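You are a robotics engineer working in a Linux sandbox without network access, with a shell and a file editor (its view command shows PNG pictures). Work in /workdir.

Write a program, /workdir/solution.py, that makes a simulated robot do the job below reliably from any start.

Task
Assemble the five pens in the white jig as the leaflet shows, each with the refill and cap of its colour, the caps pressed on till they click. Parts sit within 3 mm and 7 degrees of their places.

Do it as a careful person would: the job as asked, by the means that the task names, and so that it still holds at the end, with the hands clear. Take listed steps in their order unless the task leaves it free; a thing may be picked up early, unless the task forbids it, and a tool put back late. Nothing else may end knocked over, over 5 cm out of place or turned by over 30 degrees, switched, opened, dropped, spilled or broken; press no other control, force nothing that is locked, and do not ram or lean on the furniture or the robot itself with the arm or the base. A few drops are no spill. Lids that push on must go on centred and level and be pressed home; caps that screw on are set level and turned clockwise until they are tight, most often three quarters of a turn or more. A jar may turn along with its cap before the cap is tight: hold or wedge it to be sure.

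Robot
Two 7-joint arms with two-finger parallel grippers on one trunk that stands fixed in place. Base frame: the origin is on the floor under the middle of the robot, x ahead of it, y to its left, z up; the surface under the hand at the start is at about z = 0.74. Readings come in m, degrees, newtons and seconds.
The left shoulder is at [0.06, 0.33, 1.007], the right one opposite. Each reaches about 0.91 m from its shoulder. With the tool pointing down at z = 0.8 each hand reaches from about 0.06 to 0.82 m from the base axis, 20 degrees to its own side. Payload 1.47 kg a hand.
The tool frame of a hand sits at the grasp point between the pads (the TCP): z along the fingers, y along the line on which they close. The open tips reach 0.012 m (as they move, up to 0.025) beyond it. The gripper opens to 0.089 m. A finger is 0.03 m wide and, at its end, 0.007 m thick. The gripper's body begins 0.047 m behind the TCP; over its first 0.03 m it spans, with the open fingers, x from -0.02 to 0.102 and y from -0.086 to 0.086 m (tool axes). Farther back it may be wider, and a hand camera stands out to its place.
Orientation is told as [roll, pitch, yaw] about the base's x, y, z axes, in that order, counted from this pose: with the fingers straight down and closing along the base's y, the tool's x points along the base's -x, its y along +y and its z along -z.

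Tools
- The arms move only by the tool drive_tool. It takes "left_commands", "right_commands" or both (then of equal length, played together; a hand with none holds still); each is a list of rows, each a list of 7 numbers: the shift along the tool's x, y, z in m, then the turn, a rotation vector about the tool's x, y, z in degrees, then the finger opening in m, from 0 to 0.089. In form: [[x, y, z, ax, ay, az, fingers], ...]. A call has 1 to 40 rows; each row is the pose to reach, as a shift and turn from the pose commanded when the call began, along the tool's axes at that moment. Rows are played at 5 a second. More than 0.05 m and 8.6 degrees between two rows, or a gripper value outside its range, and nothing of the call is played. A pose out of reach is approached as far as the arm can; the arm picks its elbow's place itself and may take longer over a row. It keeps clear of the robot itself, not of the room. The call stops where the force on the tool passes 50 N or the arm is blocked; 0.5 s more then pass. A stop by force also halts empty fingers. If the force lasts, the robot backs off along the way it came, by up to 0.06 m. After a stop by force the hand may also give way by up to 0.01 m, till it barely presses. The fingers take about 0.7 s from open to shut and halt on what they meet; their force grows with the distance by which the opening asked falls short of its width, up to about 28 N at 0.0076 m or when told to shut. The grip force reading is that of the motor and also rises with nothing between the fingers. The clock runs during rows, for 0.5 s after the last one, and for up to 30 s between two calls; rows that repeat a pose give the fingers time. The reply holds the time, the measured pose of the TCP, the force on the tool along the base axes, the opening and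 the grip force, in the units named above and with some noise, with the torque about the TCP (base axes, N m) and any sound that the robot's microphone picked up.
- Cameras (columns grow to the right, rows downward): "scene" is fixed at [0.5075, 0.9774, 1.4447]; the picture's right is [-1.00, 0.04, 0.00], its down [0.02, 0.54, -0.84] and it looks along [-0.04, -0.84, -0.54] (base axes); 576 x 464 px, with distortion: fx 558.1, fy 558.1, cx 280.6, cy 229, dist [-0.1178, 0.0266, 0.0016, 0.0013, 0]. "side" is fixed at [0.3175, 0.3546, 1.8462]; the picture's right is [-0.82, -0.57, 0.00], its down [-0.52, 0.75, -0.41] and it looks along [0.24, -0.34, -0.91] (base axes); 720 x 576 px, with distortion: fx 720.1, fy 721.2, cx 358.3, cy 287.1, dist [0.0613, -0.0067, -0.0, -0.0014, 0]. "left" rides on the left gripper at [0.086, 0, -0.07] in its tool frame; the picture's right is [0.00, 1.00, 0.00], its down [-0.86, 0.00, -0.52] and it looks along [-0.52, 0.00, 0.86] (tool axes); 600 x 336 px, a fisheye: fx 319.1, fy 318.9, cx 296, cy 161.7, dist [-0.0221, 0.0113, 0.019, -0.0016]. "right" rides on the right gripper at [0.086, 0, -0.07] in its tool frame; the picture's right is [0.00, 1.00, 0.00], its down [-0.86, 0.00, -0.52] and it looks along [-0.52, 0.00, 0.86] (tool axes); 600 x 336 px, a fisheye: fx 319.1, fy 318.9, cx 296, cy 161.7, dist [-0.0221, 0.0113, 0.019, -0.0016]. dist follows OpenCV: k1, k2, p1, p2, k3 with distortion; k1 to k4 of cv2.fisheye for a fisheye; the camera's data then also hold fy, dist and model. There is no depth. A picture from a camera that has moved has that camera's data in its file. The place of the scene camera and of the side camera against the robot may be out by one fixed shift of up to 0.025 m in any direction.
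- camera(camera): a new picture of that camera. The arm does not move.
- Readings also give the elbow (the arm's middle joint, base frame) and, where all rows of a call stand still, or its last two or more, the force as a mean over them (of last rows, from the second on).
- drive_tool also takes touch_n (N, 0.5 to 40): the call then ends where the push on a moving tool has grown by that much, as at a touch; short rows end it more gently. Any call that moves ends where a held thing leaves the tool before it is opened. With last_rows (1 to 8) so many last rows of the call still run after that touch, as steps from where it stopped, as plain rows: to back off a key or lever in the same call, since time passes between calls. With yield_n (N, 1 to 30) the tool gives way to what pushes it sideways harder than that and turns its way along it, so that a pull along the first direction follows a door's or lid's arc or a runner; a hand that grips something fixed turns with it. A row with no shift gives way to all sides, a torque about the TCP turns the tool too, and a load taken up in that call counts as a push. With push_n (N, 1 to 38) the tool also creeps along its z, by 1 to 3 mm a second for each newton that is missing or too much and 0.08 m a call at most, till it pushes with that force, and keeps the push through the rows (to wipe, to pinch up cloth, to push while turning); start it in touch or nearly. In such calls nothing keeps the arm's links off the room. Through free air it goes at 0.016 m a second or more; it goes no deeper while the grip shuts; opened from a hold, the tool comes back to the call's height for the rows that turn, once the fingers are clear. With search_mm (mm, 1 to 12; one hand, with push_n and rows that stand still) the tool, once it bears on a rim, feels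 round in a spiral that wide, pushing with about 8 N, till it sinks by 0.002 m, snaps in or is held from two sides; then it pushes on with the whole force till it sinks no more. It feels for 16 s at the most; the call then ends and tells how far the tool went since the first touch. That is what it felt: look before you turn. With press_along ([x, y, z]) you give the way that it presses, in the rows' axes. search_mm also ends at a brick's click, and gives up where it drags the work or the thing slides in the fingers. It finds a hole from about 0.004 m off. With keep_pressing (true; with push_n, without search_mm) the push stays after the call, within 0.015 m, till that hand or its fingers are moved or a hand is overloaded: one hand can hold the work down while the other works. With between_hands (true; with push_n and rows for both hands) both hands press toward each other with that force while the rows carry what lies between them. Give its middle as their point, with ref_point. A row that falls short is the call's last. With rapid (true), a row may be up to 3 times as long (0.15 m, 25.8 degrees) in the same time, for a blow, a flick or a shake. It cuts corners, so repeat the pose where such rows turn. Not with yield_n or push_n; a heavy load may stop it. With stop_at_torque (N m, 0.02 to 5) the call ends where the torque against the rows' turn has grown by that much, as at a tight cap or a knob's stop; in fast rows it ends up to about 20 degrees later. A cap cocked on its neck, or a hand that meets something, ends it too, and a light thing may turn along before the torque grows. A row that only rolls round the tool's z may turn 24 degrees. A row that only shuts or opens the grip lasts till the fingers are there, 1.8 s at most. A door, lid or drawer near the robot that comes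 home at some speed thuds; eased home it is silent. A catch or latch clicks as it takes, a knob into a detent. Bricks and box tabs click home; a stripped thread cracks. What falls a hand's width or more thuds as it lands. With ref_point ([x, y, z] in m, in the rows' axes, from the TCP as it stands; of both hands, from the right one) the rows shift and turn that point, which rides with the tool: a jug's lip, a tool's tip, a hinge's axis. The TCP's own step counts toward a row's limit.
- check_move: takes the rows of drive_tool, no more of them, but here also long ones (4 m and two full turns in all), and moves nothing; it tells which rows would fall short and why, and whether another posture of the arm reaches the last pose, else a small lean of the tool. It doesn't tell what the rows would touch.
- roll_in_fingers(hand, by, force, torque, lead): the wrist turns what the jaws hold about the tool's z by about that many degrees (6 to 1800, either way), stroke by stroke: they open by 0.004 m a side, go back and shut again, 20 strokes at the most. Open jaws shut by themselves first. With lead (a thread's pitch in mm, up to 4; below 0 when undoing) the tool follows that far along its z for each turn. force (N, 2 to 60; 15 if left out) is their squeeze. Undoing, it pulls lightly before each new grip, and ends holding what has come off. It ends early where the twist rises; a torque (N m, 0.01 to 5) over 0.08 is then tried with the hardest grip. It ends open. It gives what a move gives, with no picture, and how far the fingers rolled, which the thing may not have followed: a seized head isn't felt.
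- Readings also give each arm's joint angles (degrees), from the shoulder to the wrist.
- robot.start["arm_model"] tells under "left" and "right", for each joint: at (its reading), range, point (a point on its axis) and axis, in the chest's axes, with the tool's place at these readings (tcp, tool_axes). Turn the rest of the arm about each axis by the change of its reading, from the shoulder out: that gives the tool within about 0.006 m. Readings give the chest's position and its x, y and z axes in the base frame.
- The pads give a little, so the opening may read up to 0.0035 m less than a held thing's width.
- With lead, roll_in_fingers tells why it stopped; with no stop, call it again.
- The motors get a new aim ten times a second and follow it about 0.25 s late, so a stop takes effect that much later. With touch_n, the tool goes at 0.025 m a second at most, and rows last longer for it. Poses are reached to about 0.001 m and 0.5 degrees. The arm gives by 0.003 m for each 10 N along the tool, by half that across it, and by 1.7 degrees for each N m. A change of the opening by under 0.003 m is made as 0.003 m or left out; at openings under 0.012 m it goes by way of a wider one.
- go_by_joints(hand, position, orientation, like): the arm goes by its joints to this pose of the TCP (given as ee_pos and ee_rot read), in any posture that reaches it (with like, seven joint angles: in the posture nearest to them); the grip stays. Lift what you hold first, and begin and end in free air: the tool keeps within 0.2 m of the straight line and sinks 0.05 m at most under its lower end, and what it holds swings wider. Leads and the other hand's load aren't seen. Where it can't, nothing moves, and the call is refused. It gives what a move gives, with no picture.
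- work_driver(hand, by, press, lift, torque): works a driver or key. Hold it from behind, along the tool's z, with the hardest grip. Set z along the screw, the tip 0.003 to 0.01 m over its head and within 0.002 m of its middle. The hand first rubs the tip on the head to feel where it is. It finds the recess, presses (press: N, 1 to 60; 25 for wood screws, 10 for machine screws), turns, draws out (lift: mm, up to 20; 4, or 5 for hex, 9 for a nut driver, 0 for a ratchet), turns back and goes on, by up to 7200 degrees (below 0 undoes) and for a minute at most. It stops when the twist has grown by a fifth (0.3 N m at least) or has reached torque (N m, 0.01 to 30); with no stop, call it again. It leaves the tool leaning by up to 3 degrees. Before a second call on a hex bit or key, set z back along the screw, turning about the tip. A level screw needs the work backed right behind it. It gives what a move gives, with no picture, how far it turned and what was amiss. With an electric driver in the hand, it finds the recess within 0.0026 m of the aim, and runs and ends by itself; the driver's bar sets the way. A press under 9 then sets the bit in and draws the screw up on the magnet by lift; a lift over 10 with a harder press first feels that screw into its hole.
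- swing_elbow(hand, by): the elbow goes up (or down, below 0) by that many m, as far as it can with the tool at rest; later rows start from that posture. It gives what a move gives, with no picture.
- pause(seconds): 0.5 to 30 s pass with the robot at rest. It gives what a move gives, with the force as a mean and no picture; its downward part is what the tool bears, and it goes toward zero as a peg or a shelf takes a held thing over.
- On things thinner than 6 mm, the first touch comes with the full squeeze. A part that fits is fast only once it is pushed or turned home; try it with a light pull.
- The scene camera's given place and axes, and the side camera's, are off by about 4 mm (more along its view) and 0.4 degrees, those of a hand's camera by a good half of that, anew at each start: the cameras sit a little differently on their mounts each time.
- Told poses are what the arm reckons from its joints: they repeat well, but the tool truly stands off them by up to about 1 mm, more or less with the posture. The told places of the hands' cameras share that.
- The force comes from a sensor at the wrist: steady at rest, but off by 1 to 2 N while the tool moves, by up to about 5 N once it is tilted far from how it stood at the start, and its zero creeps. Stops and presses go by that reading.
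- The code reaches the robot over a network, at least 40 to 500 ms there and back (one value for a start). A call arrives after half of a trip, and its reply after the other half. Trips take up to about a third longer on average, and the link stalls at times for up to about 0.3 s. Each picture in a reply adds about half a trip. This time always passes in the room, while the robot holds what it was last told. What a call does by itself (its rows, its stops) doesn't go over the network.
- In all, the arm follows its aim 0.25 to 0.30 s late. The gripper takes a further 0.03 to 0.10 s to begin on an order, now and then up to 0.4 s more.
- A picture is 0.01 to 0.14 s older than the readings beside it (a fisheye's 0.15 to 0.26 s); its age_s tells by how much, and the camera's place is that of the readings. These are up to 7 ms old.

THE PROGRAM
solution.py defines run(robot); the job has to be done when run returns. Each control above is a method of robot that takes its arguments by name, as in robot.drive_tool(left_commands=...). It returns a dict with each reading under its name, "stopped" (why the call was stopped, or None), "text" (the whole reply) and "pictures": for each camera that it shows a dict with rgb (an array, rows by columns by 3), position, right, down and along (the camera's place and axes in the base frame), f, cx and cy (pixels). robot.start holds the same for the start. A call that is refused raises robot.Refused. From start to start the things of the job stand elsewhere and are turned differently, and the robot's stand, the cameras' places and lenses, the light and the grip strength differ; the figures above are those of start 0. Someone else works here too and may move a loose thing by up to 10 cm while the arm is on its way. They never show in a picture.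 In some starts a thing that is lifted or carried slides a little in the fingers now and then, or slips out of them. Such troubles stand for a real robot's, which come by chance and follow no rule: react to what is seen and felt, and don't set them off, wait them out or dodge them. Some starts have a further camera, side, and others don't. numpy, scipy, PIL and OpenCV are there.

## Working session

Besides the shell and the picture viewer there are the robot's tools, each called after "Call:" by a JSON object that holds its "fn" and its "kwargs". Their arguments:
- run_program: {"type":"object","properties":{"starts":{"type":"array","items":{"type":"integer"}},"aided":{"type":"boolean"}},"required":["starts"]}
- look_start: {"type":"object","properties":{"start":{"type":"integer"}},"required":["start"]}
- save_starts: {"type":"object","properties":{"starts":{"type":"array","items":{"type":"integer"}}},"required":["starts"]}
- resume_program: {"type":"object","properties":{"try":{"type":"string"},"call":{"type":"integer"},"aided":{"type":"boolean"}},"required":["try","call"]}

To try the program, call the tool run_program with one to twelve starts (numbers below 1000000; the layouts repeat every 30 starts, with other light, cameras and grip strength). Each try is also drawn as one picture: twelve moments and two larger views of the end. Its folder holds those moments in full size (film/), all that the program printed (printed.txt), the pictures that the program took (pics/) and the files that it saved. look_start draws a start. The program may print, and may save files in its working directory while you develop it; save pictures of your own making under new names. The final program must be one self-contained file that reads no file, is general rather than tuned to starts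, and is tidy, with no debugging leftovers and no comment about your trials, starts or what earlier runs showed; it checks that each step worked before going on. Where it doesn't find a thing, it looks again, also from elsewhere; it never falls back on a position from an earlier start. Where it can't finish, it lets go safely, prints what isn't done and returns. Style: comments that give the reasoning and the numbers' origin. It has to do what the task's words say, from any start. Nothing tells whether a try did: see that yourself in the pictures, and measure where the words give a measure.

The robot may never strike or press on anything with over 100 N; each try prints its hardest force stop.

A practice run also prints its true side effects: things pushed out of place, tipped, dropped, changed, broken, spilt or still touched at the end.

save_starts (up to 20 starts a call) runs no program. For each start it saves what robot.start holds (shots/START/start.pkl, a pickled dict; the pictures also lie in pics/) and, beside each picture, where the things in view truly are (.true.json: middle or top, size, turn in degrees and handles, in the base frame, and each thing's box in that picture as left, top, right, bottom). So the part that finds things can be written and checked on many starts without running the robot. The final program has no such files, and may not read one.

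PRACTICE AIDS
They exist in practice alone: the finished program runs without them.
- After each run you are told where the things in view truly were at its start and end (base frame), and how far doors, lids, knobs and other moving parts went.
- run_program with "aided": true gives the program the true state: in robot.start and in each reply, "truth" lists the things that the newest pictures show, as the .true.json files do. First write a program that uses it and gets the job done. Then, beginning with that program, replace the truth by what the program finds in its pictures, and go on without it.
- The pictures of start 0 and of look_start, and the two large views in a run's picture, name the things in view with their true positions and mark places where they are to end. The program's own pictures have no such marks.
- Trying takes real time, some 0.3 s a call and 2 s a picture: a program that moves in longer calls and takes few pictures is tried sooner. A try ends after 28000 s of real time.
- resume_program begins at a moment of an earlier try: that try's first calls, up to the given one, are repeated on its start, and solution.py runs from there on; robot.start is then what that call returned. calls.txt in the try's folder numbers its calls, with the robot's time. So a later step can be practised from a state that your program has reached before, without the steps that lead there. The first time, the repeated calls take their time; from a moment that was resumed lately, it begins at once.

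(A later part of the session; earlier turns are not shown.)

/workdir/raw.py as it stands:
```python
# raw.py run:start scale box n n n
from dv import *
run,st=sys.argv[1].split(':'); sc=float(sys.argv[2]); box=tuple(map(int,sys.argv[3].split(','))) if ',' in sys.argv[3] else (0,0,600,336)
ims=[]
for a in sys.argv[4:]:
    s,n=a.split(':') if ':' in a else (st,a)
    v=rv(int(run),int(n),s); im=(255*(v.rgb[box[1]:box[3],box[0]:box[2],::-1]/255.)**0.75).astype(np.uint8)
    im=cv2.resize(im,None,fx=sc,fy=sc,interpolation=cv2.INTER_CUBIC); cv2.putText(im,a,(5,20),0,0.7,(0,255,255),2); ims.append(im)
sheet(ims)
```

```bash
cd /workdir && sed -n 472,481p runs/034_start118/log.txt | cut -c1-220; sed -n 506,513p runs/034_start118/log.txt | cut -c1-220;  sed -n '2616,2632p;2650,2657p' runs/034_start118/log.txt | cut -c1-240
```

```text
 753.2 seek the ring of pen 1 -> True the ring of pen 1[loose mid [0.5773 0.0591 0.744 ] ax [-0. -0.  1.]]true-est [-0.3 -0.1  0. ] tilt 180 yaw 103.0 (8.3s)
 753.2 plan the ring of pen 1 -> (32.12, left, Hold(foot [10.6  0.  26.4] lean 8.0 side 0.0 st 5), 0.01, -110, -85)  (8.6s)
 766.7      . dr 10 {} [0.5779, 0.0572, 0.9356] [0.0, 0.1, 42.1] F [-0.5, 0.1, -0.1] op 0.0889 J [-14  35  54  90 -29  71 -92]  
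 772.4      . dr 24 {} [0.5763, 0.0534, 0.9349] [0.1, -6.4, -154.4] F [-0.7, -0.2, 0.4] op 0.0273 J [ 6 29 27 85 -8 72 58]  
 774.9      . dr 8 {} [0.5755, 0.0514, 0.9344] [-0.3, -8.0, -110.1] F [-0.6, 0.2, 0.1] op 0.0273 J [ 9 25 20 92  0 64 98]  
 782.0    drive dr 21 {'touch_n': 4} [0.5765, 0.0522, 0.7897] [0.3, -7.7, -110.2] F [-0.7, 0.0, 0.3] op 0.0273 J [ 10  36  19 101  -5  44  98]  
 782.0    look 94 left [0.5758 0.053  0.7897] [0.3, -7.7, -110.2]
 782.0    locate the ring of pen 1 0.00 dfoot [0. 0. 0.] dtop [0. 0. 0.] tilt 0.0 true-est [-0.3 -0.1  0. ] tilt 180 yaw 103.0
 782.0 TROUBLE the ring of pen 1 is not where it was
 782.0 
 836.9 seek the ring of pen 1 -> True the ring of pen 1[loose mid [0.5772 0.0592 0.744 ] ax [-0.  0.  1.]]true-est [-0.2 -0.2  0. ] tilt 180 yaw 103.0 (8.6s)
 836.9 plan the ring of pen 1 -> (35.92, left, Hold(foot [10.6  0.  26.4] lean 8.0 side 0.0 st 5), 0.01, -115, -85)  (9.0s)
 850.8      . dr 10 {} [0.5776, 0.058, 0.9347] [0.2, -0.1, -47.7] F [-0.7, 0.3, 0.0] op 0.0889 J [ 22  24   7  91  -3  65 162]  
 854.1      . dr 12 {} [0.5754, 0.0521, 0.9354] [-0.1, -8.2, -114.9] F [-0.4, -0.3, -0.2] op 0.0269 J [ 9 25 20 91  0 65 92]  
 861.4    drive dr 21 {'touch_n': 4} [0.5749, 0.052, 0.7891] [-0.1, -8.2, -114.9] F [-0.7, 0.2, -0.1] op 0.0269 J [ 11  36  17 100  -2  46  92]  
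 861.4    look 103 left [0.5742 0.0528 0.7891] [-0.1, -8.2, -114.9]
 861.4    locate the ring of pen 1 0.00 dfoot [0. 0. 0.] dtop [0. 0. 0.] tilt 0.0 true-est [-0.2 -0.2  0. ] tilt 180 yaw 103.0
 861.4 TROUBLE the ring of pen 1 is not where it was
5624.5 seek the cap of pen 3 -> True the cap of pen 3[loose mid [ 0.6348 -0.2937  0.7642] ax [ 0.92 -0.4   0.03]] (25.1s)
5624.5 plan the cap of pen 3 -> (49.55, right, Hold(foot [19.   0.  13.8] lean 120.0 side 0.0 st 9), 0.005, -23.43, None)  (0.8s)
5644.2      . dr 7 {} [0.6345, -0.2942, 0.9354] [0.0, 0.0, -16.5] F [0.9, -2.0, -1.6] op 0.0889 J [ -35   30   48   93  -23   68 -145]  
5646.4      . dr 7 {} [0.6151, -0.2845, 0.9342] [-0.5, -31.2, -23.1] F [1.3, -2.5, -1.3] op 0.0185 J [ -35    7   44  125  -45   29 -114]  
5652.2    drive dr 16 {'touch_n': 4} [0.6162, -0.2855, 0.8244] [0.0, -31.8, -23.3] F [1.4, -2.7, -1.2] op 0.0185 J [-27  23  34 124 -78  26 -86]  
5652.2    look 713 right [ 0.6162 -0.2855  0.8244] [0.0, -31.8, -23.3]
5652.2    locate the cap of pen 3 0.45 dfoot [ 0.   0.2 -0. ] dtop [-0.4 -0.8  0. ] tilt 88.5 
5654.3      . dr 3 {} [0.6147, -0.2853, 0.8245] [0.2, -31.3, -23.4] F [1.6, -2.6, -1.3] op 0.0185 J [-28  22  34 124 -77  25 -87]  
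5657.3    drive dr 10 {'touch_n': 4} [0.6153, -0.2846, 0.7849] [0.1, -31.6, -23.7] F [1.3, -2.8, -1.2] op 0.0185 J [-24  28  30 122 -87  26 -77]  
5658.6      . dr 1 {} [0.6154, -0.2844, 0.7843] [0.1, -31.6, -23.7] F [1.3, -2.7, -0.8] op 0.0143 J [-24  28  30 122 -87  26 -77]  
5658.6 grasp the cap of pen 3 -> None Hold(foot [18.7 -0.  13.1] lean 120.1 side -0.0 st 9) (0.1s)
5662.3      . dr 14 {} [0.6151, -0.2847, 0.9804] [0.1, -31.6, -23.7] F [1.4, -2.7, -1.6] op 0.0143 J [ -35    1   44  124  -33   32 -124]  
5669.3    drive dr 30 {} [0.5531, -0.0683, 0.802] [-0.3, -25.8, -179.8] F [-4.7, -3.3, 12.9] op 0.014 J [  3  52  32  73 -12  83  33]  
5670.8    drive dr 3 {} [0.5537, -0.0668, 0.805] [-0.6, -27.2, 179.6] F [-22.5, -4.1, 19.7] op 0.014 J [  4  54  32  70 -12  86  33]  
5672.4    drive dr 3 {} [0.5539, -0.0702, 0.8075] [-0.3, -28.4, -179.4] F [-28.9, -2.5, 23.2] op 0.014 J [  4  55  32  68 -12  88  32]  
5672.4 TROUBLE the right hand did not reach [ 0.549 -0.07   0.794]: None
5672.4 time_s: 5672.4
right_elbow: [0.3231, -0.284, 1.1389]
right joints allow a turn about the tool's z of: [160.0, -220.0]
chest position: [-0.0012, 0.0, 1.007]
chest axes: [[1.0, 0.0, 0.0013], [0.0, 1.0, 0.0], [-0.0013, 0.0, 1.0]]
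5672.4 PRINT Trying again: the right hand did not reach [ 0.549 -0.07   0.794]: None.
5675.1      . dr 13 {} [0.5559, -0.0731, 0.9001] [1.1, -37.3, -179.1] F [0.7, -1.5, -1.9] op 0.014 J [ 17  72  28  18 -10 126  30]  
5678.4    drive dr 12 {} [0.5499, -0.0676, 0.8001] [-0.1, -27.6, -179.9] F [-1.1, -2.2, 0.8] op 0.014 J [  4  54  32  71 -12  85  33] stopped in row 12 (right hand): the force on the tool passed its limit 
5678.4 TROUBLE the right hand did not reach [ 0.549 -0.07   0.794]: stopped in row 12 (right hand): the force on the tool passed its limit at 50 N (the readings are from after the stop); the commanded pose is now the measured one
```

```bash
cd /workdir && python3 raw.py 34:118 1.4 - 94 103 713 714; sed -n '2682,2690p' runs/034_start118/log.txt | cut -c1-240
```

```text
5678.4 PRINT Letting go: the right hand did not reach [ 0.549 -0.07   0.794]: stopped in row 12 (right hand): the force on the tool passed its limit at 50 N (the readings are from after the stop); the commanded pose is now the measured one.
5680.2      . dr 1 {} [0.5497, -0.0679, 0.7998] [0.0, -27.4, -179.9] F [0.0, -1.8, -1.6] op 0.0241 J [  4  53  32  72 -12  85  33]  
5683.1      . dr 10 {} [0.5512, -0.0679, 0.9351] [0.1, -28.2, -179.9] F [0.5, -1.6, -1.9] op 0.0241 J [  6  48  32  58  -8 104  34]  
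5687.6      . dr 18 {} [0.6072, -0.2812, 0.9791] [-0.1, 0.0, 75.2] F [0.8, -1.9, -1.5] op 0.0889 J [ -8  15  15  96  -4  69 113]  
5687.6    look 714 right [ 0.6072 -0.2812  0.9791] [-0.1, 0.0, 75.2]
5692.1      . dr 15 {} [0.6073, -0.2814, 0.9809] [0.0, 0.0, 165.1] F [0.8, -2.2, -1.3] op 0.0889 J [-18  16  27  96  -8  70  25]  
5692.1    look 715 right [ 0.6073 -0.2814  0.9809] [0.0, 0.0, 165.1]
5696.5      . dr 15 {} [0.6067, -0.2817, 0.9795] [0.0, 0.0, -105.1] F [0.9, -2.2, -1.3] op 0.0889 J [-26  18  36  96 -11  70 -62]  
5696.5    look 716 right [ 0.6067 -0.2817  0.9795] [0.0, 0.0, -105.1]
```

View /workdir/tmp/a.png

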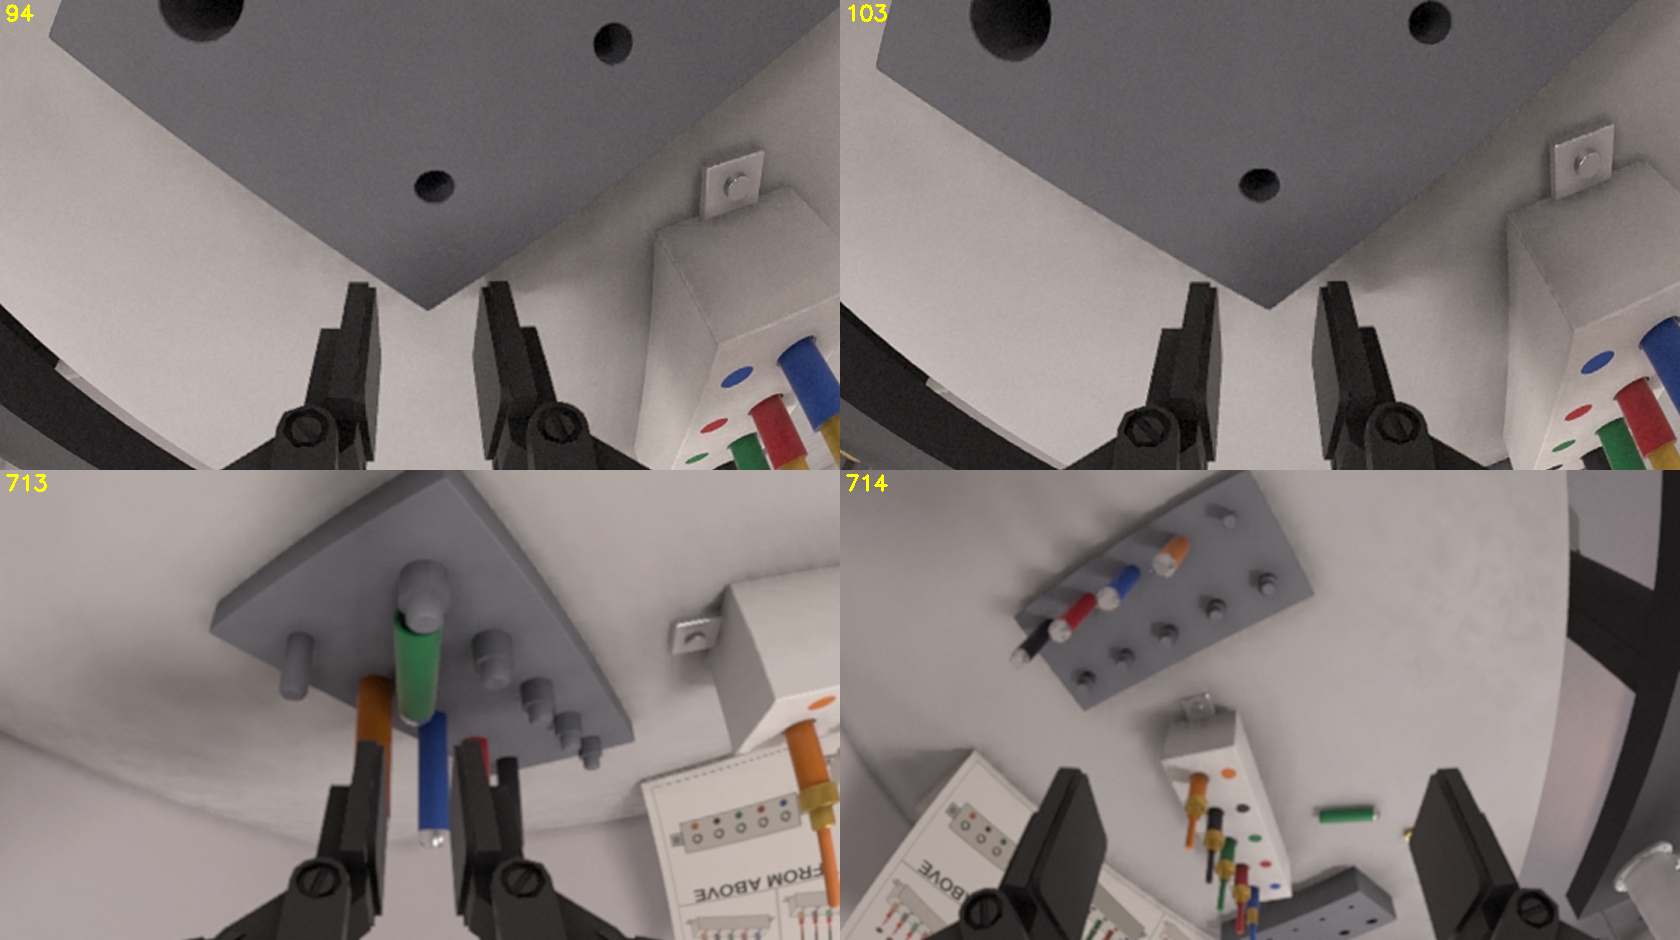

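```bash
cd /workdir && cat src/b_vision.py src/d_stray.py
```

```text
# ---------------------------------------------------------------- pictures and edges
FINGERTIP = 24.8 * MM               # beyond the TCP, at the small openings used here
PAD = 15 * MM                       # half the width of a finger
WIDE = 0.089                        # the full opening
SEEN = 0.45                         # a thing is there if this share of its outline is found

# A finger as boxes in the tool frame, in mm: half width in x, y from the pad's face, z.
FINGER_BOXES = ((15.5, (0, 8), (-15, 25.5)), (11, (0, 15), (-20, 17.5)),
                (17, (1, 22), (-50, -13)), (15, (10, 55), (-70, -28)))

# An outline is a line of points on the edge of a convex thing whose middle is `inside`.
Outline = namedtuple("Outline", "view points inside tint solid")


def ramp(value, none, full):
    return np.clip((value - none) / (full - none), 0, 1)


def chroma(colour):
    """A colour without its brightness; near 0 for black and grey."""
    grey = colour.mean(axis=-1, keepdims=True)
    return (colour - grey) / (grey + 25)


class View:
    """A picture of a hand's fisheye camera, with the hand's pose at that time."""

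    def __init__(self, picture, hand):
        self.raw = cv2.GaussianBlur(picture["rgb"].astype(np.float32), (0, 0), 0.8)
        self.gain = hand.gain
        self.position, self.axes, self.opening = hand.position, hand.axes, hand.opening
        self.focal = np.array([picture["f"], picture.get("fy", picture["f"])])
        self.centre = np.array([picture["cx"], picture["cy"]])
        self.dist = np.asarray(picture["dist"], float)
        left, _, right = np.linalg.svd([picture["right"], picture["down"], picture["along"]])
        self.told = picture["position"] + hand.offset, left @ right
        self.place(hand.mount)
        self.free = self.finger_mask()

    def place(self, mount):
        """Correct the told camera pose by a shift and a rotation vector in its own axes."""
        eye, frame = self.told
        self.eye = eye + mount[:3] @ frame
        self.frame = Rotation.from_rotvec(mount[3:], degrees=True).as_matrix().T @ frame

    def mounted(self, mount):
        other = copy.copy(self)
        other.place(mount)
        return other

    def project(self, points):
        local = (points - self.eye) @ self.frame.T
        radius = np.hypot(local[..., 0], local[..., 1]) + 1e-12
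        angle = np.arctan2(radius, local[..., 2])
        square, k = np.minimum(angle, 1.3) ** 2, self.dist
        angle = angle * (1 + square * (k[0] + square * (k[1] + square * (k[2] + square * k[3]))))
        return local[..., :2] * (angle / radius)[..., None] * self.focal + self.centre

    def finger_mask(self):
        """1 where the picture shows neither the fingers nor its own border."""
        mask = np.zeros(self.raw.shape[:2], np.uint8)
        mask[2:-2, 2:-2] = 1
        for side, (half, across, along) in itertools.product((-1, 1), FINGER_BOXES):
            corners = np.array(list(itertools.product((-half, half), across, along))) * MM
            corners[:, 1] = side * (corners[:, 1] + self.opening / 2)
            corners[:, 2] -= 12 * MM * (self.opening / WIDE) ** 3      # open fingers draw back
            pixels = self.project(self.position + corners @ self.axes.T)
            cv2.fillConvexPoly(mask, cv2.convexHull(np.round(pixels).astype(np.int32)), 0)
        return mask

    @staticmethod
    def lookup(image, pixels, method=cv2.INTER_LINEAR):
        count = pixels.size // 2    # OpenCV wants them as a picture of moderate width
        grid = np.zeros((count // 256 + 1, 256, 2), np.float32)
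        grid.reshape(-1, 2)[:count] = pixels.reshape(-1, 2)
        values = cv2.remap(image, grid, None, method).reshape(-1, *image.shape[2:])
        return values[:count].reshape(pixels.shape[:-1] + image.shape[2:])

    def colours(self, pixels):
        return self.lookup(self.raw, pixels) * self.gain

    def shows(self, pixels):
        return self.lookup(self.free, pixels, cv2.INTER_NEAREST) > 0

    def sees(self, points, things):
        """Which points lie in the picture with none of the things in front."""
        seen = self.shows(self.project(points))
        for solid in solids_of(things).values():
            seen[seen] = ~solid.hides(self.eye, points[seen])
        return seen

    def likeness(self, part):
        """For each pixel, from 0 to 1, how much it looks like the coloured section of this part."""
        colours, tint = self.raw * self.gain, part.tint
        grey, colour = colours.mean(axis=2), chroma(colours)

        def bridged(image, share):
            """Without the dark lines that are narrower than this share of the part, as it would look on the table."""
            size = int(share * part.kind.width * self.focal[0] / (self.eye[2] - TABLE)) | 1
            return cv2.morphologyEx(image, cv2.MORPH_CLOSE, np.ones((size, size)))

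        if tint is DARK:            # black is half as bright as whatever it lies on, but for a stripe of gloss
            like = ramp(grey / (bridged(grey, 2.5) + 1), 0.6, 0.45) * ramp(np.linalg.norm(colour, axis=2), 0.3, 0.2)
            like = bridged(like, 0.35)
        else:
            # Grey stays under a strength of 0.04; green falls to 0.1 in the shade or seen at a glance.
            # The nearest hues, brass and orange, lie 18 degrees apart. Blur ends at half the strength nearby.
            strength = colour @ tint
            hue = np.degrees(np.arctan2(np.linalg.norm(np.cross(colour, tint), axis=2) - 0.02, strength))
            nearby = cv2.dilate(np.maximum(strength, 0.05), np.ones((5, 5)))
            like = ramp(strength, 0.05, 0.11) * ramp(hue, 13, 7) * ramp(strength / nearby, 0.25, 0.45)
        return np.float32(like * self.free)

    def plan(self, height, middle, half, step):
        """The picture as a map of a level plane: its points, colours and where they are seen."""
        ticks = np.arange(-half, half, step)
        x, y = np.meshgrid(middle[0] + ticks, middle[1] + ticks, indexing="ij")
        points = np.stack([x, y, np.full_like(x, height)], -1)
        pixels = self.project(points)
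        return points, self.colours(pixels), self.shows(pixels)


class Edges:
    """The points of some outlines that no thing hides, with their outward normals in the pictures."""

    def __init__(self, outlines, things=()):
        self.views = list({id(line.view): line.view for line in outlines}.values())
        counts = [len(line.points) for line in outlines]
        groups = np.repeat([self.views.index(line.view) for line in outlines], counts)
        points = np.vstack([line.points for line in outlines])
        normals, self.keep = [], []
        for line in outlines:
            pixels = line.view.project(line.points)
            along = np.gradient(pixels, axis=0)
            normal = along[:, ::-1] * [1, -1] / (np.linalg.norm(along, axis=1)[:, None] + 1e-9)
            normal *= np.sign(np.mean(np.sum(normal * (pixels - line.view.project(line.inside)), axis=1)))
            normals.append(normal)
            self.keep.extend(line.view.shows(pixels + 2.5 * normal) & line.view.shows(pixels - 2.5 * normal))
        self.keep = np.array(self.keep)
        for key, solid in solids_of(things).items():
            foreign = np.repeat([line.solid != key for line in outlines], counts)
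            for index, view in enumerate(self.views):
                rows = foreign & self.keep & (groups == index)
                self.keep[rows] = ~solid.hides(view.eye, points[rows])
        self.groups, self.normals = groups[self.keep], np.vstack(normals)[self.keep]
        self.tints = np.repeat([line.tint for line in outlines], counts, axis=0)[self.keep]
        self.pixels = self.locate(outlines)

    def locate(self, outlines):
        return np.vstack([line.view.project(line.points) for line in outlines])[self.keep]

    def fall(self, pixels):
        """How much each point's tint falls off across the outline, at places (points, tries, 2)."""
        result = np.zeros(pixels.shape[:2])
        for index, view in enumerate(self.views):
            rows = self.groups == index
            if rows.any():
                inner, outer = (pixels[rows] + side * 1.25 * self.normals[rows, None] for side in (-1, 1))
                change = np.einsum("ntc,nc->nt", view.colours(inner) - view.colours(outer), self.tints[rows])
                result[rows] = change * (view.shows(inner) & view.shows(outer))
        return result

    def measure(self, reach):
        """The way to the strongest edge along each normal, in pixels, and its weight."""
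        steps = np.arange(-reach - 1, reach + 1.01, 0.25)
        fall = self.fall(self.pixels[:, None] + steps[:, None] * self.normals[:, None])
        best = fall.argmax(axis=1)
        strength = fall.max(axis=1)
        peak = np.maximum(fall - 0.7 * strength[:, None], 1e-9) * (np.abs(steps - steps[best, None]) <= 2)
        offset = peak @ steps / peak.sum(axis=1)
        # Grain makes falls of up to about 4 grey levels; 15 is a clear edge.
        return offset, ramp(strength, 4, 15) * (np.abs(steps[best]) <= reach)

    def support(self):
        """The share of the points that have an edge within 1.2 pixels."""
        if len(self.pixels) < 8:
            return 0.0
        offset, weight = self.measure(2.0)
        return float(np.mean(np.minimum(2 * weight, 1) * (np.abs(offset) < 1.2)))


def fit(trace, spread, search=True):
    """Find the values, about 0 +- spread, at which a model lies on the pictures' edges.

    A random search that narrows down on the sum of the edges' strengths finds
    the right edges; robust least squares on their distances then refines it.
    trace(values) gives the model's outlines and the things that may hide them.
    Returns the values and the share of the outlines that was found.
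    """
    spread = np.asarray(spread, float)
    random = np.random.default_rng(0)

    def linearise(at):
        edges = Edges(*trace(at * spread))
        slopes = [(edges.locate(trace((at + 0.01 * step) * spread)[0]) - edges.pixels) / 0.01
                  for step in np.eye(len(at))]
        return edges, np.stack(slopes, axis=-1)

    at = np.zeros(len(spread))
    for width in (1.0, 0.4, 0.15) if search else ():
        edges, slopes = linearise(at)
        if len(edges.pixels) < 8:
            return at * spread, 0.0
        tries = np.vstack([0 * at, width * random.normal(size=(1500, len(at)))])
        fall = edges.fall(edges.pixels[:, None] + np.einsum("npk,tk->ntp", slopes, tries))
        score = np.tanh(fall / 15).mean(axis=0) - 0.01 * ((at + tries) ** 2).sum(axis=1)
        at = at + tries[score.argmax()]
    for reach in (3.0, 2.0, 2.0):
        edges, slopes = linearise(at)
        if len(edges.pixels) < 8:
            return at * spread, 0.0
        offset, weight = edges.measure(reach)
        across = np.einsum("np,npk->nk", edges.normals, slopes)
        step = np.zeros(len(at))
        for _ in range(6):
            trust = weight / (1 + ((offset - across @ step) / (0.3 * reach)) ** 2)
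            step = np.linalg.solve((across.T * trust) @ across + np.eye(len(at)), (across.T * trust) @ offset - at)
        at = at + step
    return at * spread, Edges(*trace(at * spread)).support()


def sweep(points, response, inside, outside, yaws, count):
    """The best few (x, y, yaw) for a pattern of spots on a map: high response inside, low outside."""
    step = points[1, 0, 0] - points[0, 0, 0]
    half = int(np.linalg.norm(np.vstack([inside, outside]), axis=1).max() / step) + 1
    scores = []
    for yaw in yaws:
        kernel = np.zeros((2 * half + 1, 2 * half + 1), np.float32)
        for spots, weight in ((inside, 1 / len(inside)), (outside, -1 / len(outside))):
            cells = np.round(spots @ turn(yaw)[:2, :2].T / step).astype(int) + half
            np.add.at(kernel, tuple(cells.T), weight)
        scores.append(cv2.filter2D(response.astype(np.float32), -1, kernel, borderType=cv2.BORDER_CONSTANT))
    best, turns = np.max(scores, axis=0), np.argmax(scores, axis=0)
    for _ in range(count):
        cell = np.unravel_index(best.argmax(), best.shape)
        yield points[cell][0], points[cell][1], yaws[turns[cell]]
        best[np.linalg.norm(points - points[cell], axis=-1) < 0.03] = -np.inf


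# ---------------------------------------------------------------- a part that has fallen
VOXEL = 2.5 * MM                    # under half the refill's width
ROLL = 0.17                         # a search covers this much to each side


def colour_cloud(views, likes, things, around):
    """A grid of cells over the table, high where the views agree that the sought colour is there."""
    corner = level(around - ROLL, TABLE + VOXEL / 2)
    shape = (int(2 * ROLL / VOXEL),) * 2 + (int(0.17 / VOXEL),)
    cells = corner + VOXEL * np.indices(shape, np.float32).reshape(3, -1).T
    votes = np.array([view.lookup(like, view.project(cells)) for view, like in zip(views, likes)])
    index = np.flatnonzero((votes > 0.5).sum(axis=0) >= 2)
    for solid in solids_of(things).values():
        index = index[solid.distance(cells[index]) > MM]
    seen = np.array([view.sees(cells[index], things) for view in views])
    pro, contra = (votes[:, index] * seen).sum(axis=0), ((1 - votes[:, index]) * seen).sum(axis=0)
    cloud = np.zeros(len(cells))
    # One view alone tells no depth, and a free view of bare table outweighs two in favour.
    cloud[index] = ramp(pro - 2 * contra, 1, 3)
    return corner, cloud.reshape(shape)


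def cloud_guesses(part, corner, cloud, count):
    """The best few copies of the part that lie with their coloured section in the cloud."""
    low, high, radius, _ = part.kind.sections[0]
    along = np.linspace(low - high, high - low, 40) / 2
    angles = 2.4 * np.arange(40)    # a spiral under the surface; the ring is hollow
    ring = radius - 1.5 * MM if part.kind is RING else radius / 2
    random = np.random.default_rng(0)

    def best(middles, axes):
        first, second = across(axes)
        points = middles[:, None] + np.stack([along, ring * np.cos(angles), ring * np.sin(angles)], axis=1) @ \
            np.stack([axes, first, second], axis=1)
        cells = np.round((points - corner) / VOXEL).astype(int)
        inside = ((cells >= 0) & (cells < cloud.shape)).all(axis=-1)
        score = (cloud[tuple(np.moveaxis(cells * inside[..., None], -1, 0))] * inside).sum(axis=1)
        # Views from above leave the cloud too tall; the part is at its bottom.
        row = (score * (1 - 4 * (middles[:, 2] - TABLE))).argmax()
        return middles[row], axes[row]

    for _ in range(count):
        cells = np.argwhere(cloud > 0)
        if len(cells) < 8:
            return
        starts = corner + VOXEL * random.choice(cells, 30000)
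        middle, axis = best(starts + random.normal(size=starts.shape) * 2 * MM, unit(random.normal(size=starts.shape)))
        for width in (1.0, 0.4, 0.2):
            shifts, swings = width * random.normal(size=(2, 3000, 3))
            middle, axis = best(middle + 4 * MM * shifts, unit(axis + 0.15 * swings))
        guess = part.placed(middle - (low + high) / 2 * axis, axis)
        yield guess
        used = Cylinder(guess.foot, axis, low, high, radius).distance(corner + VOXEL * cells) < 2 * VOXEL
        cloud[tuple(cells[used].T)] = 0


def right_way_round(part, views, things):
    """From 0 to 1, how much the part's foot looks like one: a cap's dark bore, or a refill's chrome point."""
    votes = []
    for view in views:
        near, side, _ = part.facing(view)
        if part.kind is CAP:
            spots = np.linspace(-2.5, 2.5, 3) * MM
            points = part.foot + np.outer(spots, near)[:, None] + np.outer(spots, side)
        else:
            points = part.at(np.linspace(3, 9, 8) * MM)[:, None] + np.outer(np.linspace(-4, 4, 17) * MM, side)
        if not view.sees(points.reshape(-1, 3), things).all():
            continue
        colours = view.colours(view.project(points))
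        if part.kind is REFILL:     # a line 4 mm wide stands out by over 0.15, a soft shadow by 0.05
            grey = np.median(colours.mean(axis=2), axis=0)
            votes.append(ramp(np.abs(2 * grey[4:-4] - grey[:-8] - grey[8:]).max() / (grey.mean() + 25), 0.05, 0.25))
        elif unit(part.foot - view.eye) @ part.axis > 0.15:     # the bore has under 30 grey levels, chrome over 60
            votes.append(ramp(np.median(colours.min(axis=2)), 60, 30))
    return np.mean(votes) if votes else 0.4


def dimness(part, views, things):
    """The part's brightness as a share of the ground's beside it: on its worse side, in the best view."""
    shares = [1.0]
    for view in views:
        sides = [Edges([side], things) for side in part.outlines(view)[:2]]
        if all(len(side.pixels) >= 8 for side in sides):
            inner, outer = ([np.median(view.colours(side.pixels + reach * side.normals).mean(axis=1))
                             for side in sides] for reach in (-2, 3))
            shares.append(np.divide(inner, outer).max())
    return min(shares)


def reversed_part(part):
    """The part end for end, with its coloured section in the same place."""
    low, high = part.kind.sections[0][:2]
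    return part.placed(part.at(low + high), -part.axis)


def rested(part, things):
    """The ways in which a part like this one stands or lies level on the block or table beneath it."""
    kind, middle = part.kind, part.middle
    ground = max([TABLE] + [solid.middle[2] for solid in solids_of(things).values() if isinstance(solid, Block)
                            and solid.middle[2] < middle[2] and solid.distance(level(middle, TABLE)[None]) < 0])
    axis = unit(level(part.axis, 0))
    standing = part.placed(level(middle, ground))
    lying = part.placed(level(middle, ground + kind.width / 2) - kind.length / 2 * axis, axis)
    return [standing, lying] if kind in (RING, CAP) else [standing if part.axis[2] > 0.7 else lying]


def find_strays(part, views, things, around, likely, least):
    """Copies of the part where these views show it with at least this merit, the best first.

    likely are copies at places that may hide most of it.
    """
    likes = [view.likeness(part) for view in views]

    def fitted(guess, modes, handicap=0.0):
        """Fit a guess coarsely, then finely. Its merit is the shares of its outline and of its colour that show."""
        guess.locate(views, modes, things, least=0)
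        support = guess.locate(views, 0.4 * np.array(modes), things, least=0)
        faces = [view.lookup(like, guess.face(view, things)) for view, like in zip(views, likes)]
        well_seen = sum(len(face) >= 8 for face in faces) >= 2
        # On its worse side black has under 0.6 of the ground's brightness, a shadow along a wall over 0.7.
        if part.tint is DARK and not guess.upright and dimness(guess, views, things) > 0.62:
            handicap += 0.3
        return support * np.concatenate(faces).mean() - handicap if well_seen else 0.0, guess

    def best_way(guess):
        """Views from above tell height least well; so resting level is the first thought."""
        ways = [fitted(flat, flat.sliding(2.5 * MM) + [(5 * MM * flat.axis,) * 2] * (not flat.upright))
                for flat in rested(guess, things)]
        return max(*ways, fitted(guess, guess.swaying(3 * MM, 3 * MM, 5 * MM), 0.1), key=lambda way: way[0])

    known = solids_of(thing for thing in things if isinstance(thing, Part) and thing.kind is not REFILL).values()
    found = [fitted(guess, guess.swaying(MM, 2 * MM, MM)) for guess in likely]
    for guess in cloud_guesses(part, *colour_cloud(views, likes, things, around), 4):
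        if part.kind is RING:       # its ends are alike
            merit, stray = best_way(guess if guess.axis[2] > 0 else reversed_part(guess))
        else:
            ways = [best_way(way) for way in (reversed_part(guess), guess)]
            weight = 0 if part.kind is BARREL else 0.4      # its brass neck tells its ends apart
            merit, stray = max(ways, key=lambda way: way[0] + weight * right_way_round(way[1], views, things))
        if all(solid.distance(stray.middle[None]) > 0 for solid in known):  # else the fit has slid onto another part
            found.append((merit, stray))
            if merit > 0.8:
                break
    return [stray for merit, stray in sorted(found, key=lambda way: -way[0]) if merit > least]
```

```bash
cd /workdir && wc -l src/*.py && cat build.sh exp.sh && cat src/g_plan.py
```

```text
   168 src/a_head.py
   239 src/b_vision.py
   321 src/c_things.py
   146 src/d_stray.py
   272 src/e_hand.py
   264 src/f_cell.py
   228 src/g_plan.py
   319 src/h_work.py
    99 src/z_dev.py
  2056 total
#!/bin/bash
cd /workdir
if [ "$1" = final ]; then cat src/[a-y]_*.py > solution.py; else cat src/[a-z]_*.py > solution.py; fi
python3 -c "import ast;ast.parse(open('solution.py').read())" && wc -l solution.py
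#!/bin/bash
cd /workdir; cat src/[a-z]_*.py exp/$1.py > solution.py; python3 -c "import ast;ast.parse(open('solution.py').read())"
# ---------------------------------------------------------------- how to take hold
GAP = 10 * MM                       # the fingers open this much wider than a part
HOVER = 25 * MM                     # a part is carried this far above what it has to pass
OPEN_TABLE, BRINK = -0.16, -0.25    # from the jig's holes: halfway to the table's edge, and 90 mm short of it
SLANT = 45                          # the most that the tool may lean before its camera or wrist comes too low


class Hold(namedtuple("Hold", "foot axis station")):
    """How a part lies in the fingers: its foot and axis in the tool frame, and where on it the pads are."""

    @property
    def lean(self):
        """How far the tool has to lean outward for the part to be upright."""
        return np.degrees(np.arctan2(-self.axis[0], -self.axis[2]))

    def carrying(self, foot, yaw):
        """The tool's pose that holds the part upright with its foot at this place."""
        pose = Pose(foot, -self.lean, yaw)
        return pose.at(foot - pose.axes @ self.foot)

    def taking(self, part, yaw):
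        """The tool's pose that gets this hold on the part where it is."""
        ahead, _, up = UP if part.upright else part.axis @ turn(yaw)
        pose = Pose(part.foot, wrap(np.degrees(np.arctan2(ahead, up)) - self.lean), yaw)
        return pose.at(part.at(self.station) - pose.axes @ (self.foot + self.station * self.axis))


def end_hold(kind, lean, tips, aside=0.0):
    """From its top end: the part so far aside of the middle of the pads, which reach down to tips."""
    axis = tool_axes(0, -lean, 0).T @ UP
    station = (max(tips, 0) + min(kind.length, tips + 2 * PAD)) / 2
    # The corner of the pad on the camera's side is the hand's lowest point.
    depth = (station - tips + np.array([PAD - aside, 0, FINGERTIP]) @ axis) / axis[2]
    return Hold(np.array([aside, 0, depth]) - station * axis, axis, station)


def cross_hold(kind, lean, station):
    """From its side: the lowest corners of the pads just reach the table that the part lies on."""
    axis = tool_axes(0, -lean, 0).T @ UP
    below = np.sign(lean) * np.cross(LEFT, axis)
    corner = np.array([PAD * np.sign(below[0].round(3)), 0, FINGERTIP])
    return Hold(corner - (kind.width / 2 + 0.5 * MM) * below - station * axis, axis, station)


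def grips(part):
    """The ways to hold a part as (price, hold, gap). Prices weigh against strain and crowding."""
    kind = part.kind
    holds = [(0.4 * lean, end_hold(kind, lean, kind.tips)) for lean in range(0, STEEP, 4)]
    if part.state != LOOSE:
        return [(price, hold, GAP) for price, hold in holds]
    # On bare ground, or in a crowd, the fingertips cannot go so far down. Beside
    # a wall, or in a leaning tool, only a corner of the pads gets at the part.
    shallow, corner = max(kind.length - 12 * MM, MM), PAD - 5 * MM
    holds += [(5, end_hold(kind, 0, shallow)), (8, end_hold(kind, 0, shallow, -corner))]
    holds += [(8 + 0.4 * lean, end_hold(kind, lean, shallow, corner)) for lean in range(0, STEEP, 4)]
    if not part.upright:
        holds.append((10, cross_hold(kind, SLANT, kind.station)))
        # With any other hold the part cannot be stood upright, and has to be laid down anew first.
        low, high = kind.sections[0][:2]
        stations = np.linspace(low, high, 7)[1:-1]
        for side, tilt, station in itertools.product((1, -1), range(-SLANT, SLANT + 1, 15), stations):
            price = 30 + 0.1 * abs(tilt) + 0.15 * abs(station - kind.length / 2) / MM
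            if side * (90 + tilt) != SLANT:
                holds.append((price, cross_hold(kind, side * (90 + tilt), station)))
    return sorted([(price + extra, hold, gap) for price, hold in holds for extra, gap in ((0, GAP), (6, GAP / 2))],
                  key=lambda grip: grip[0])


def touching(point, pitch, yaw):
    """The pose with the middle between the fingertips at this point."""
    return Pose(point - FINGERTIP * tool_axes(0, pitch, yaw)[:, 2], pitch, yaw)


def easiest(hand, poses, lift, opening, solids):
    """The pose with the least strain for the arm and the most room for the hand, as (cost, pose)."""
    best = np.inf, None
    for strain, pose in sorted(((hand.strain(pose, lift), pose) for pose in poses), key=lambda pair: pair[0]):
        if strain >= best[0]:
            break
        # Fingertips may just touch what a part lies on. Otherwise 4 mm of room are safe, and 8 welcome.
        gaps = room(pose.at(pose.position + 3 * MM * UP), opening, solids) / MM
        if gaps.min() > 1.5 and lowest(pose) > TABLE - 2 * MM and abs(pose.pitch) < SLANT + 5:
            cost = strain + np.sum(8 * np.maximum(4 - gaps, 0) + 0.5 * np.maximum(8 - gaps, 0))
            best = min(best, (cost, pose), key=lambda pair: pair[0])
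    return best


Plan = namedtuple("Plan", "cost hand hold gap take put")     # take, put: yaws; put is None for laying down
Stroke = namedtuple("Stroke", "hand first last on_top")      # the fingertips are on top of the part, or behind it
ASIDE = np.array([0, 6, -6, 11, -11, 14, -14]) * MM          # beside a wall only a finger's edge gets at a part
ALL_ROUND = np.arange(-420, 100, 5)
TURNS = np.array([-720, -360, 0])


class Planner(Cell):
    """Chooses hands, holds and yaws."""

    def skyline(self):
        """The height at which a part's foot is carried."""
        return HOVER + max([JIG_TOP] + [thing.top[2] for thing in self.things() if isinstance(thing, Part)])

    def yaws(self, part):
        """The choices of yaw as (price, yaws for taking, yaws for setting)."""
        if part.kind is CAP and part.state == STORED:
            # The clip points along the rack, and has to point away from the dot. Both yaws
            # are thus off by the same angle; past 25 degrees the clip would meet a pad.
            return [(0.1 * abs(off), part.rack.yaw + off + TURNS, self.jig.yaw + off + TURNS)
                    for off in sorted(range(-25, 26, 5), key=abs)]
        if part.state == SET:       # a cap that is turned with its pen, by a quarter turn at the most
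            stroke = np.clip(wrap(self.jig.yaw - part.clip), -90, 90)
            return [(200 * max(abs(np.sin(np.radians(yaw - part.clip))) - 0.4, 0), [yaw], [yaw + stroke])
                    for yaw in ALL_ROUND]
        return [(0, ALL_ROUND if part.upright else heading(part.axis) + np.arange(-540, 181, 180), ALL_ROUND)]

    def plan(self, part):
        """The best way to take the part from where it is, and to set it if that hold allows."""
        kind, seat, high = part.kind, self.seat(part), self.skyline()
        at_part, at_seat = self.obstacles(part.middle, part), self.obstacles(seat, part)
        freed = level(seat, min(kind.freed, kind.entry))
        # After misses, chance brings other holds and the other hand into play.
        random = np.random.default_rng(part.misses)
        luck = dict(zip(self.hands, 2 * random.random(2)))
        best = Plan(np.inf, *[None] * 5)
        for (price, hold, gap), hand, (extra, takes, puts) in itertools.product(
                grips(part), self.hands, self.yaws(part)):
            change = 20 * (self.racks[hand] is not part.rack) if part.state == STORED else 3 * hand.parked
            cost = price + extra + change + part.misses * (luck[hand] + 5 * random.random())
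            if cost >= best.cost:
                continue
            trouble, take = easiest(hand, [hold.taking(part, yaw) for yaw in takes], high - part.foot[2],
                                    kind.width + gap, at_part)
            cost, put = cost + trouble, None
            if cost < best.cost and -1 < hold.lean < SLANT + 1:
                trouble, put = easiest(hand, [hold.carrying(freed, yaw) for yaw in puts], high - freed[2],
                                       kind.width + GAP, at_seat)
                cost += trouble
            if cost < best.cost:
                best = Plan(cost, hand, hold, gap, take.yaw, put and put.yaw)
        return best

    def outward(self, part, solids, ways):
        """Level shifts along these headings that bring a fallen part nearer to free table, the best first."""
        line, open_table = part.at(np.linspace(0, part.kind.length, 12)), self.jig.at(OPEN_TABLE, 0, TABLE)

        def gaps(shift):
            return np.min([solid.distance(line + shift) for solid in solids], axis=0)

        def worth(shift):
            """50 mm from all else a part is free."""
            return (np.minimum(gaps(shift), 50 * MM).mean() - 0.03 * np.linalg.norm(shift)
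                    - 0.1 * np.linalg.norm(part.middle + shift - open_table))

        # The part may graze what it touches already, but must not be driven into anything.
        shifts, tight, present = [], min(gaps(0 * UP).min(), part.kind.width / 2) - MM, worth(0 * UP)
        for way in ways:
            steps = np.outer(np.cumsum(np.arange(4, 20)) * MM, turn(way)[:, 0])
            shifts += itertools.takewhile(lambda shift: gaps(shift).min() > tight, steps)
        shifts = [shift for shift in shifts if self.jig.behind(part.middle + shift) > BRINK]
        return sorted((shift for shift in shifts if worth(shift) > present + MM), key=worth, reverse=True)

    def stroke(self, start, shift, solids, on_top):
        """A free way for the shut fingertips from this pose by this shift; either hand may do it, either way round."""
        ways = [(hand, Pose(start.position, start.pitch * (-1) ** half, start.yaw + 180 * half))
                for hand in self.hands for half in range(-3, 2)]
        for hand, first in sorted(ways, key=lambda way: way[0].strain(way[1], HOVER) + 3 * way[0].parked):
            path = between(first, [first.at(first.position + shift)], 10 * MM)
            if all(easiest(hand, [pose], HOVER, 0, solids)[1] for pose in [first, *path[::-1]]):
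                return Stroke(hand, first, path[-1], on_top)
        return None

    def pushing(self, part):
        """How to push a fallen part along with the back of a finger, leaning away from what is tall if need be."""
        solids, kind = self.obstacles(part.middle, part), part.kind
        walls = {round(heading(part.axis)), *(solid.yaw for solid in solids if isinstance(solid, Block))}
        # It keeps its course only if pushed within 25 degrees of lengthwise or crosswise.
        ways = [wall + quarter for wall in walls for quarter in range(0, 360, 90)
                if not 0.42 < abs(part.axis @ turn(wall + quarter)[:, 0]) < 0.9]
        for pitch, shift, aside in itertools.product((0, 12, -12, 24, -24), self.outward(part, solids, ways), ASIDE):
            # A leaning finger stands on a corner, and its edge must not rise over the part.
            slope = np.sin(np.radians(pitch))
            if PAD * abs(slope) + aside * slope > min(kind.width, kind.length) - 3 * MM:
                continue
            ahead, left, _ = turn(heading(shift)).T
            along = part.axis @ ahead
            aim = part.foot if part.upright or along > 0.5 else part.top if along < -0.5 else part.middle
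            start = touching(aim + aside * left + (PAD * abs(slope) - part.bulge) * UP, pitch, heading(left))
            while room(start.at(start.position + 3 * MM * UP), 0, part.solids().values()).min() < MM:
                start = start.at(start.position - MM * ahead)
            stroke = self.stroke(start.at(start.position - 2 * MM * ahead), shift + 3 * MM * ahead, solids, False)
            if stroke:
                return stroke
        return None

    def rolling(self, part):
        """How to roll or drag a fallen part along under the fingertips."""
        if any(rack.solids()[rack.name].distance(level(part.middle, TABLE)[None]) < 0 for rack in self.racks.values()):
            return None             # a rack is so light that it would be dragged along
        solids, kind = self.obstacles(part.middle, part), part.kind
        # Only the thickest section gives a hold. Its middle comes first, and other places after misses.
        shares = np.roll([0.5, 0.3, 0.7, 0.1, 0.9], -(part.misses // 3))
        stations, sides = np.interp(shares, (0, 1), kind.sections[0][:2]), across(part.axis)[:1]
        if part.upright:
            stations, sides = [kind.length], [turn(yaw)[:, 0] for yaw in range(0, 180, 15)]
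        starts = [(aside, side, touching(part.at(station) + part.bulge * UP + aside * side, 0, heading(side)))
                  for aside, station, side in itertools.product(ASIDE, stations, sides)]
        starts = [(aside, side, start) for aside, side, start in starts if self.stroke(start, 0 * UP, solids, True)]
        ways = heading(sides[0]) + np.arange(0, 360, 10)
        choices = itertools.product(self.outward(part, solids, ways), starts)
        # A finger's edge slips easily, so it is the last choice.
        for shift, (aside, side, start) in sorted(choices, key=lambda choice: abs(choice[1][0]) > PAD / 2):
            # What rolls goes half as far as the fingertips, and falls back under them.
            roll = 0 if part.upright else shift @ side
            if abs(aside + roll) < max(PAD - 3 * MM, abs(aside) + 0.1 * MM):
                stroke = self.stroke(start, shift + roll * side, solids, True)
                if stroke:
                    return stroke
        return None

    def over(self, hand, point):
        """The easiest pose with the middle between the fingertips at this point."""
        for lean in range(0, STEEP, 4):
            poses = [touching(point, -lean, yaw) for yaw in ALL_ROUND]
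            cost, pose = easiest(hand, poses, HOVER, 0, self.obstacles(point))
            if cost < 10:
                return pose
        raise Trouble(f"the {hand.name} hand cannot get over {point.round(3)}")
```

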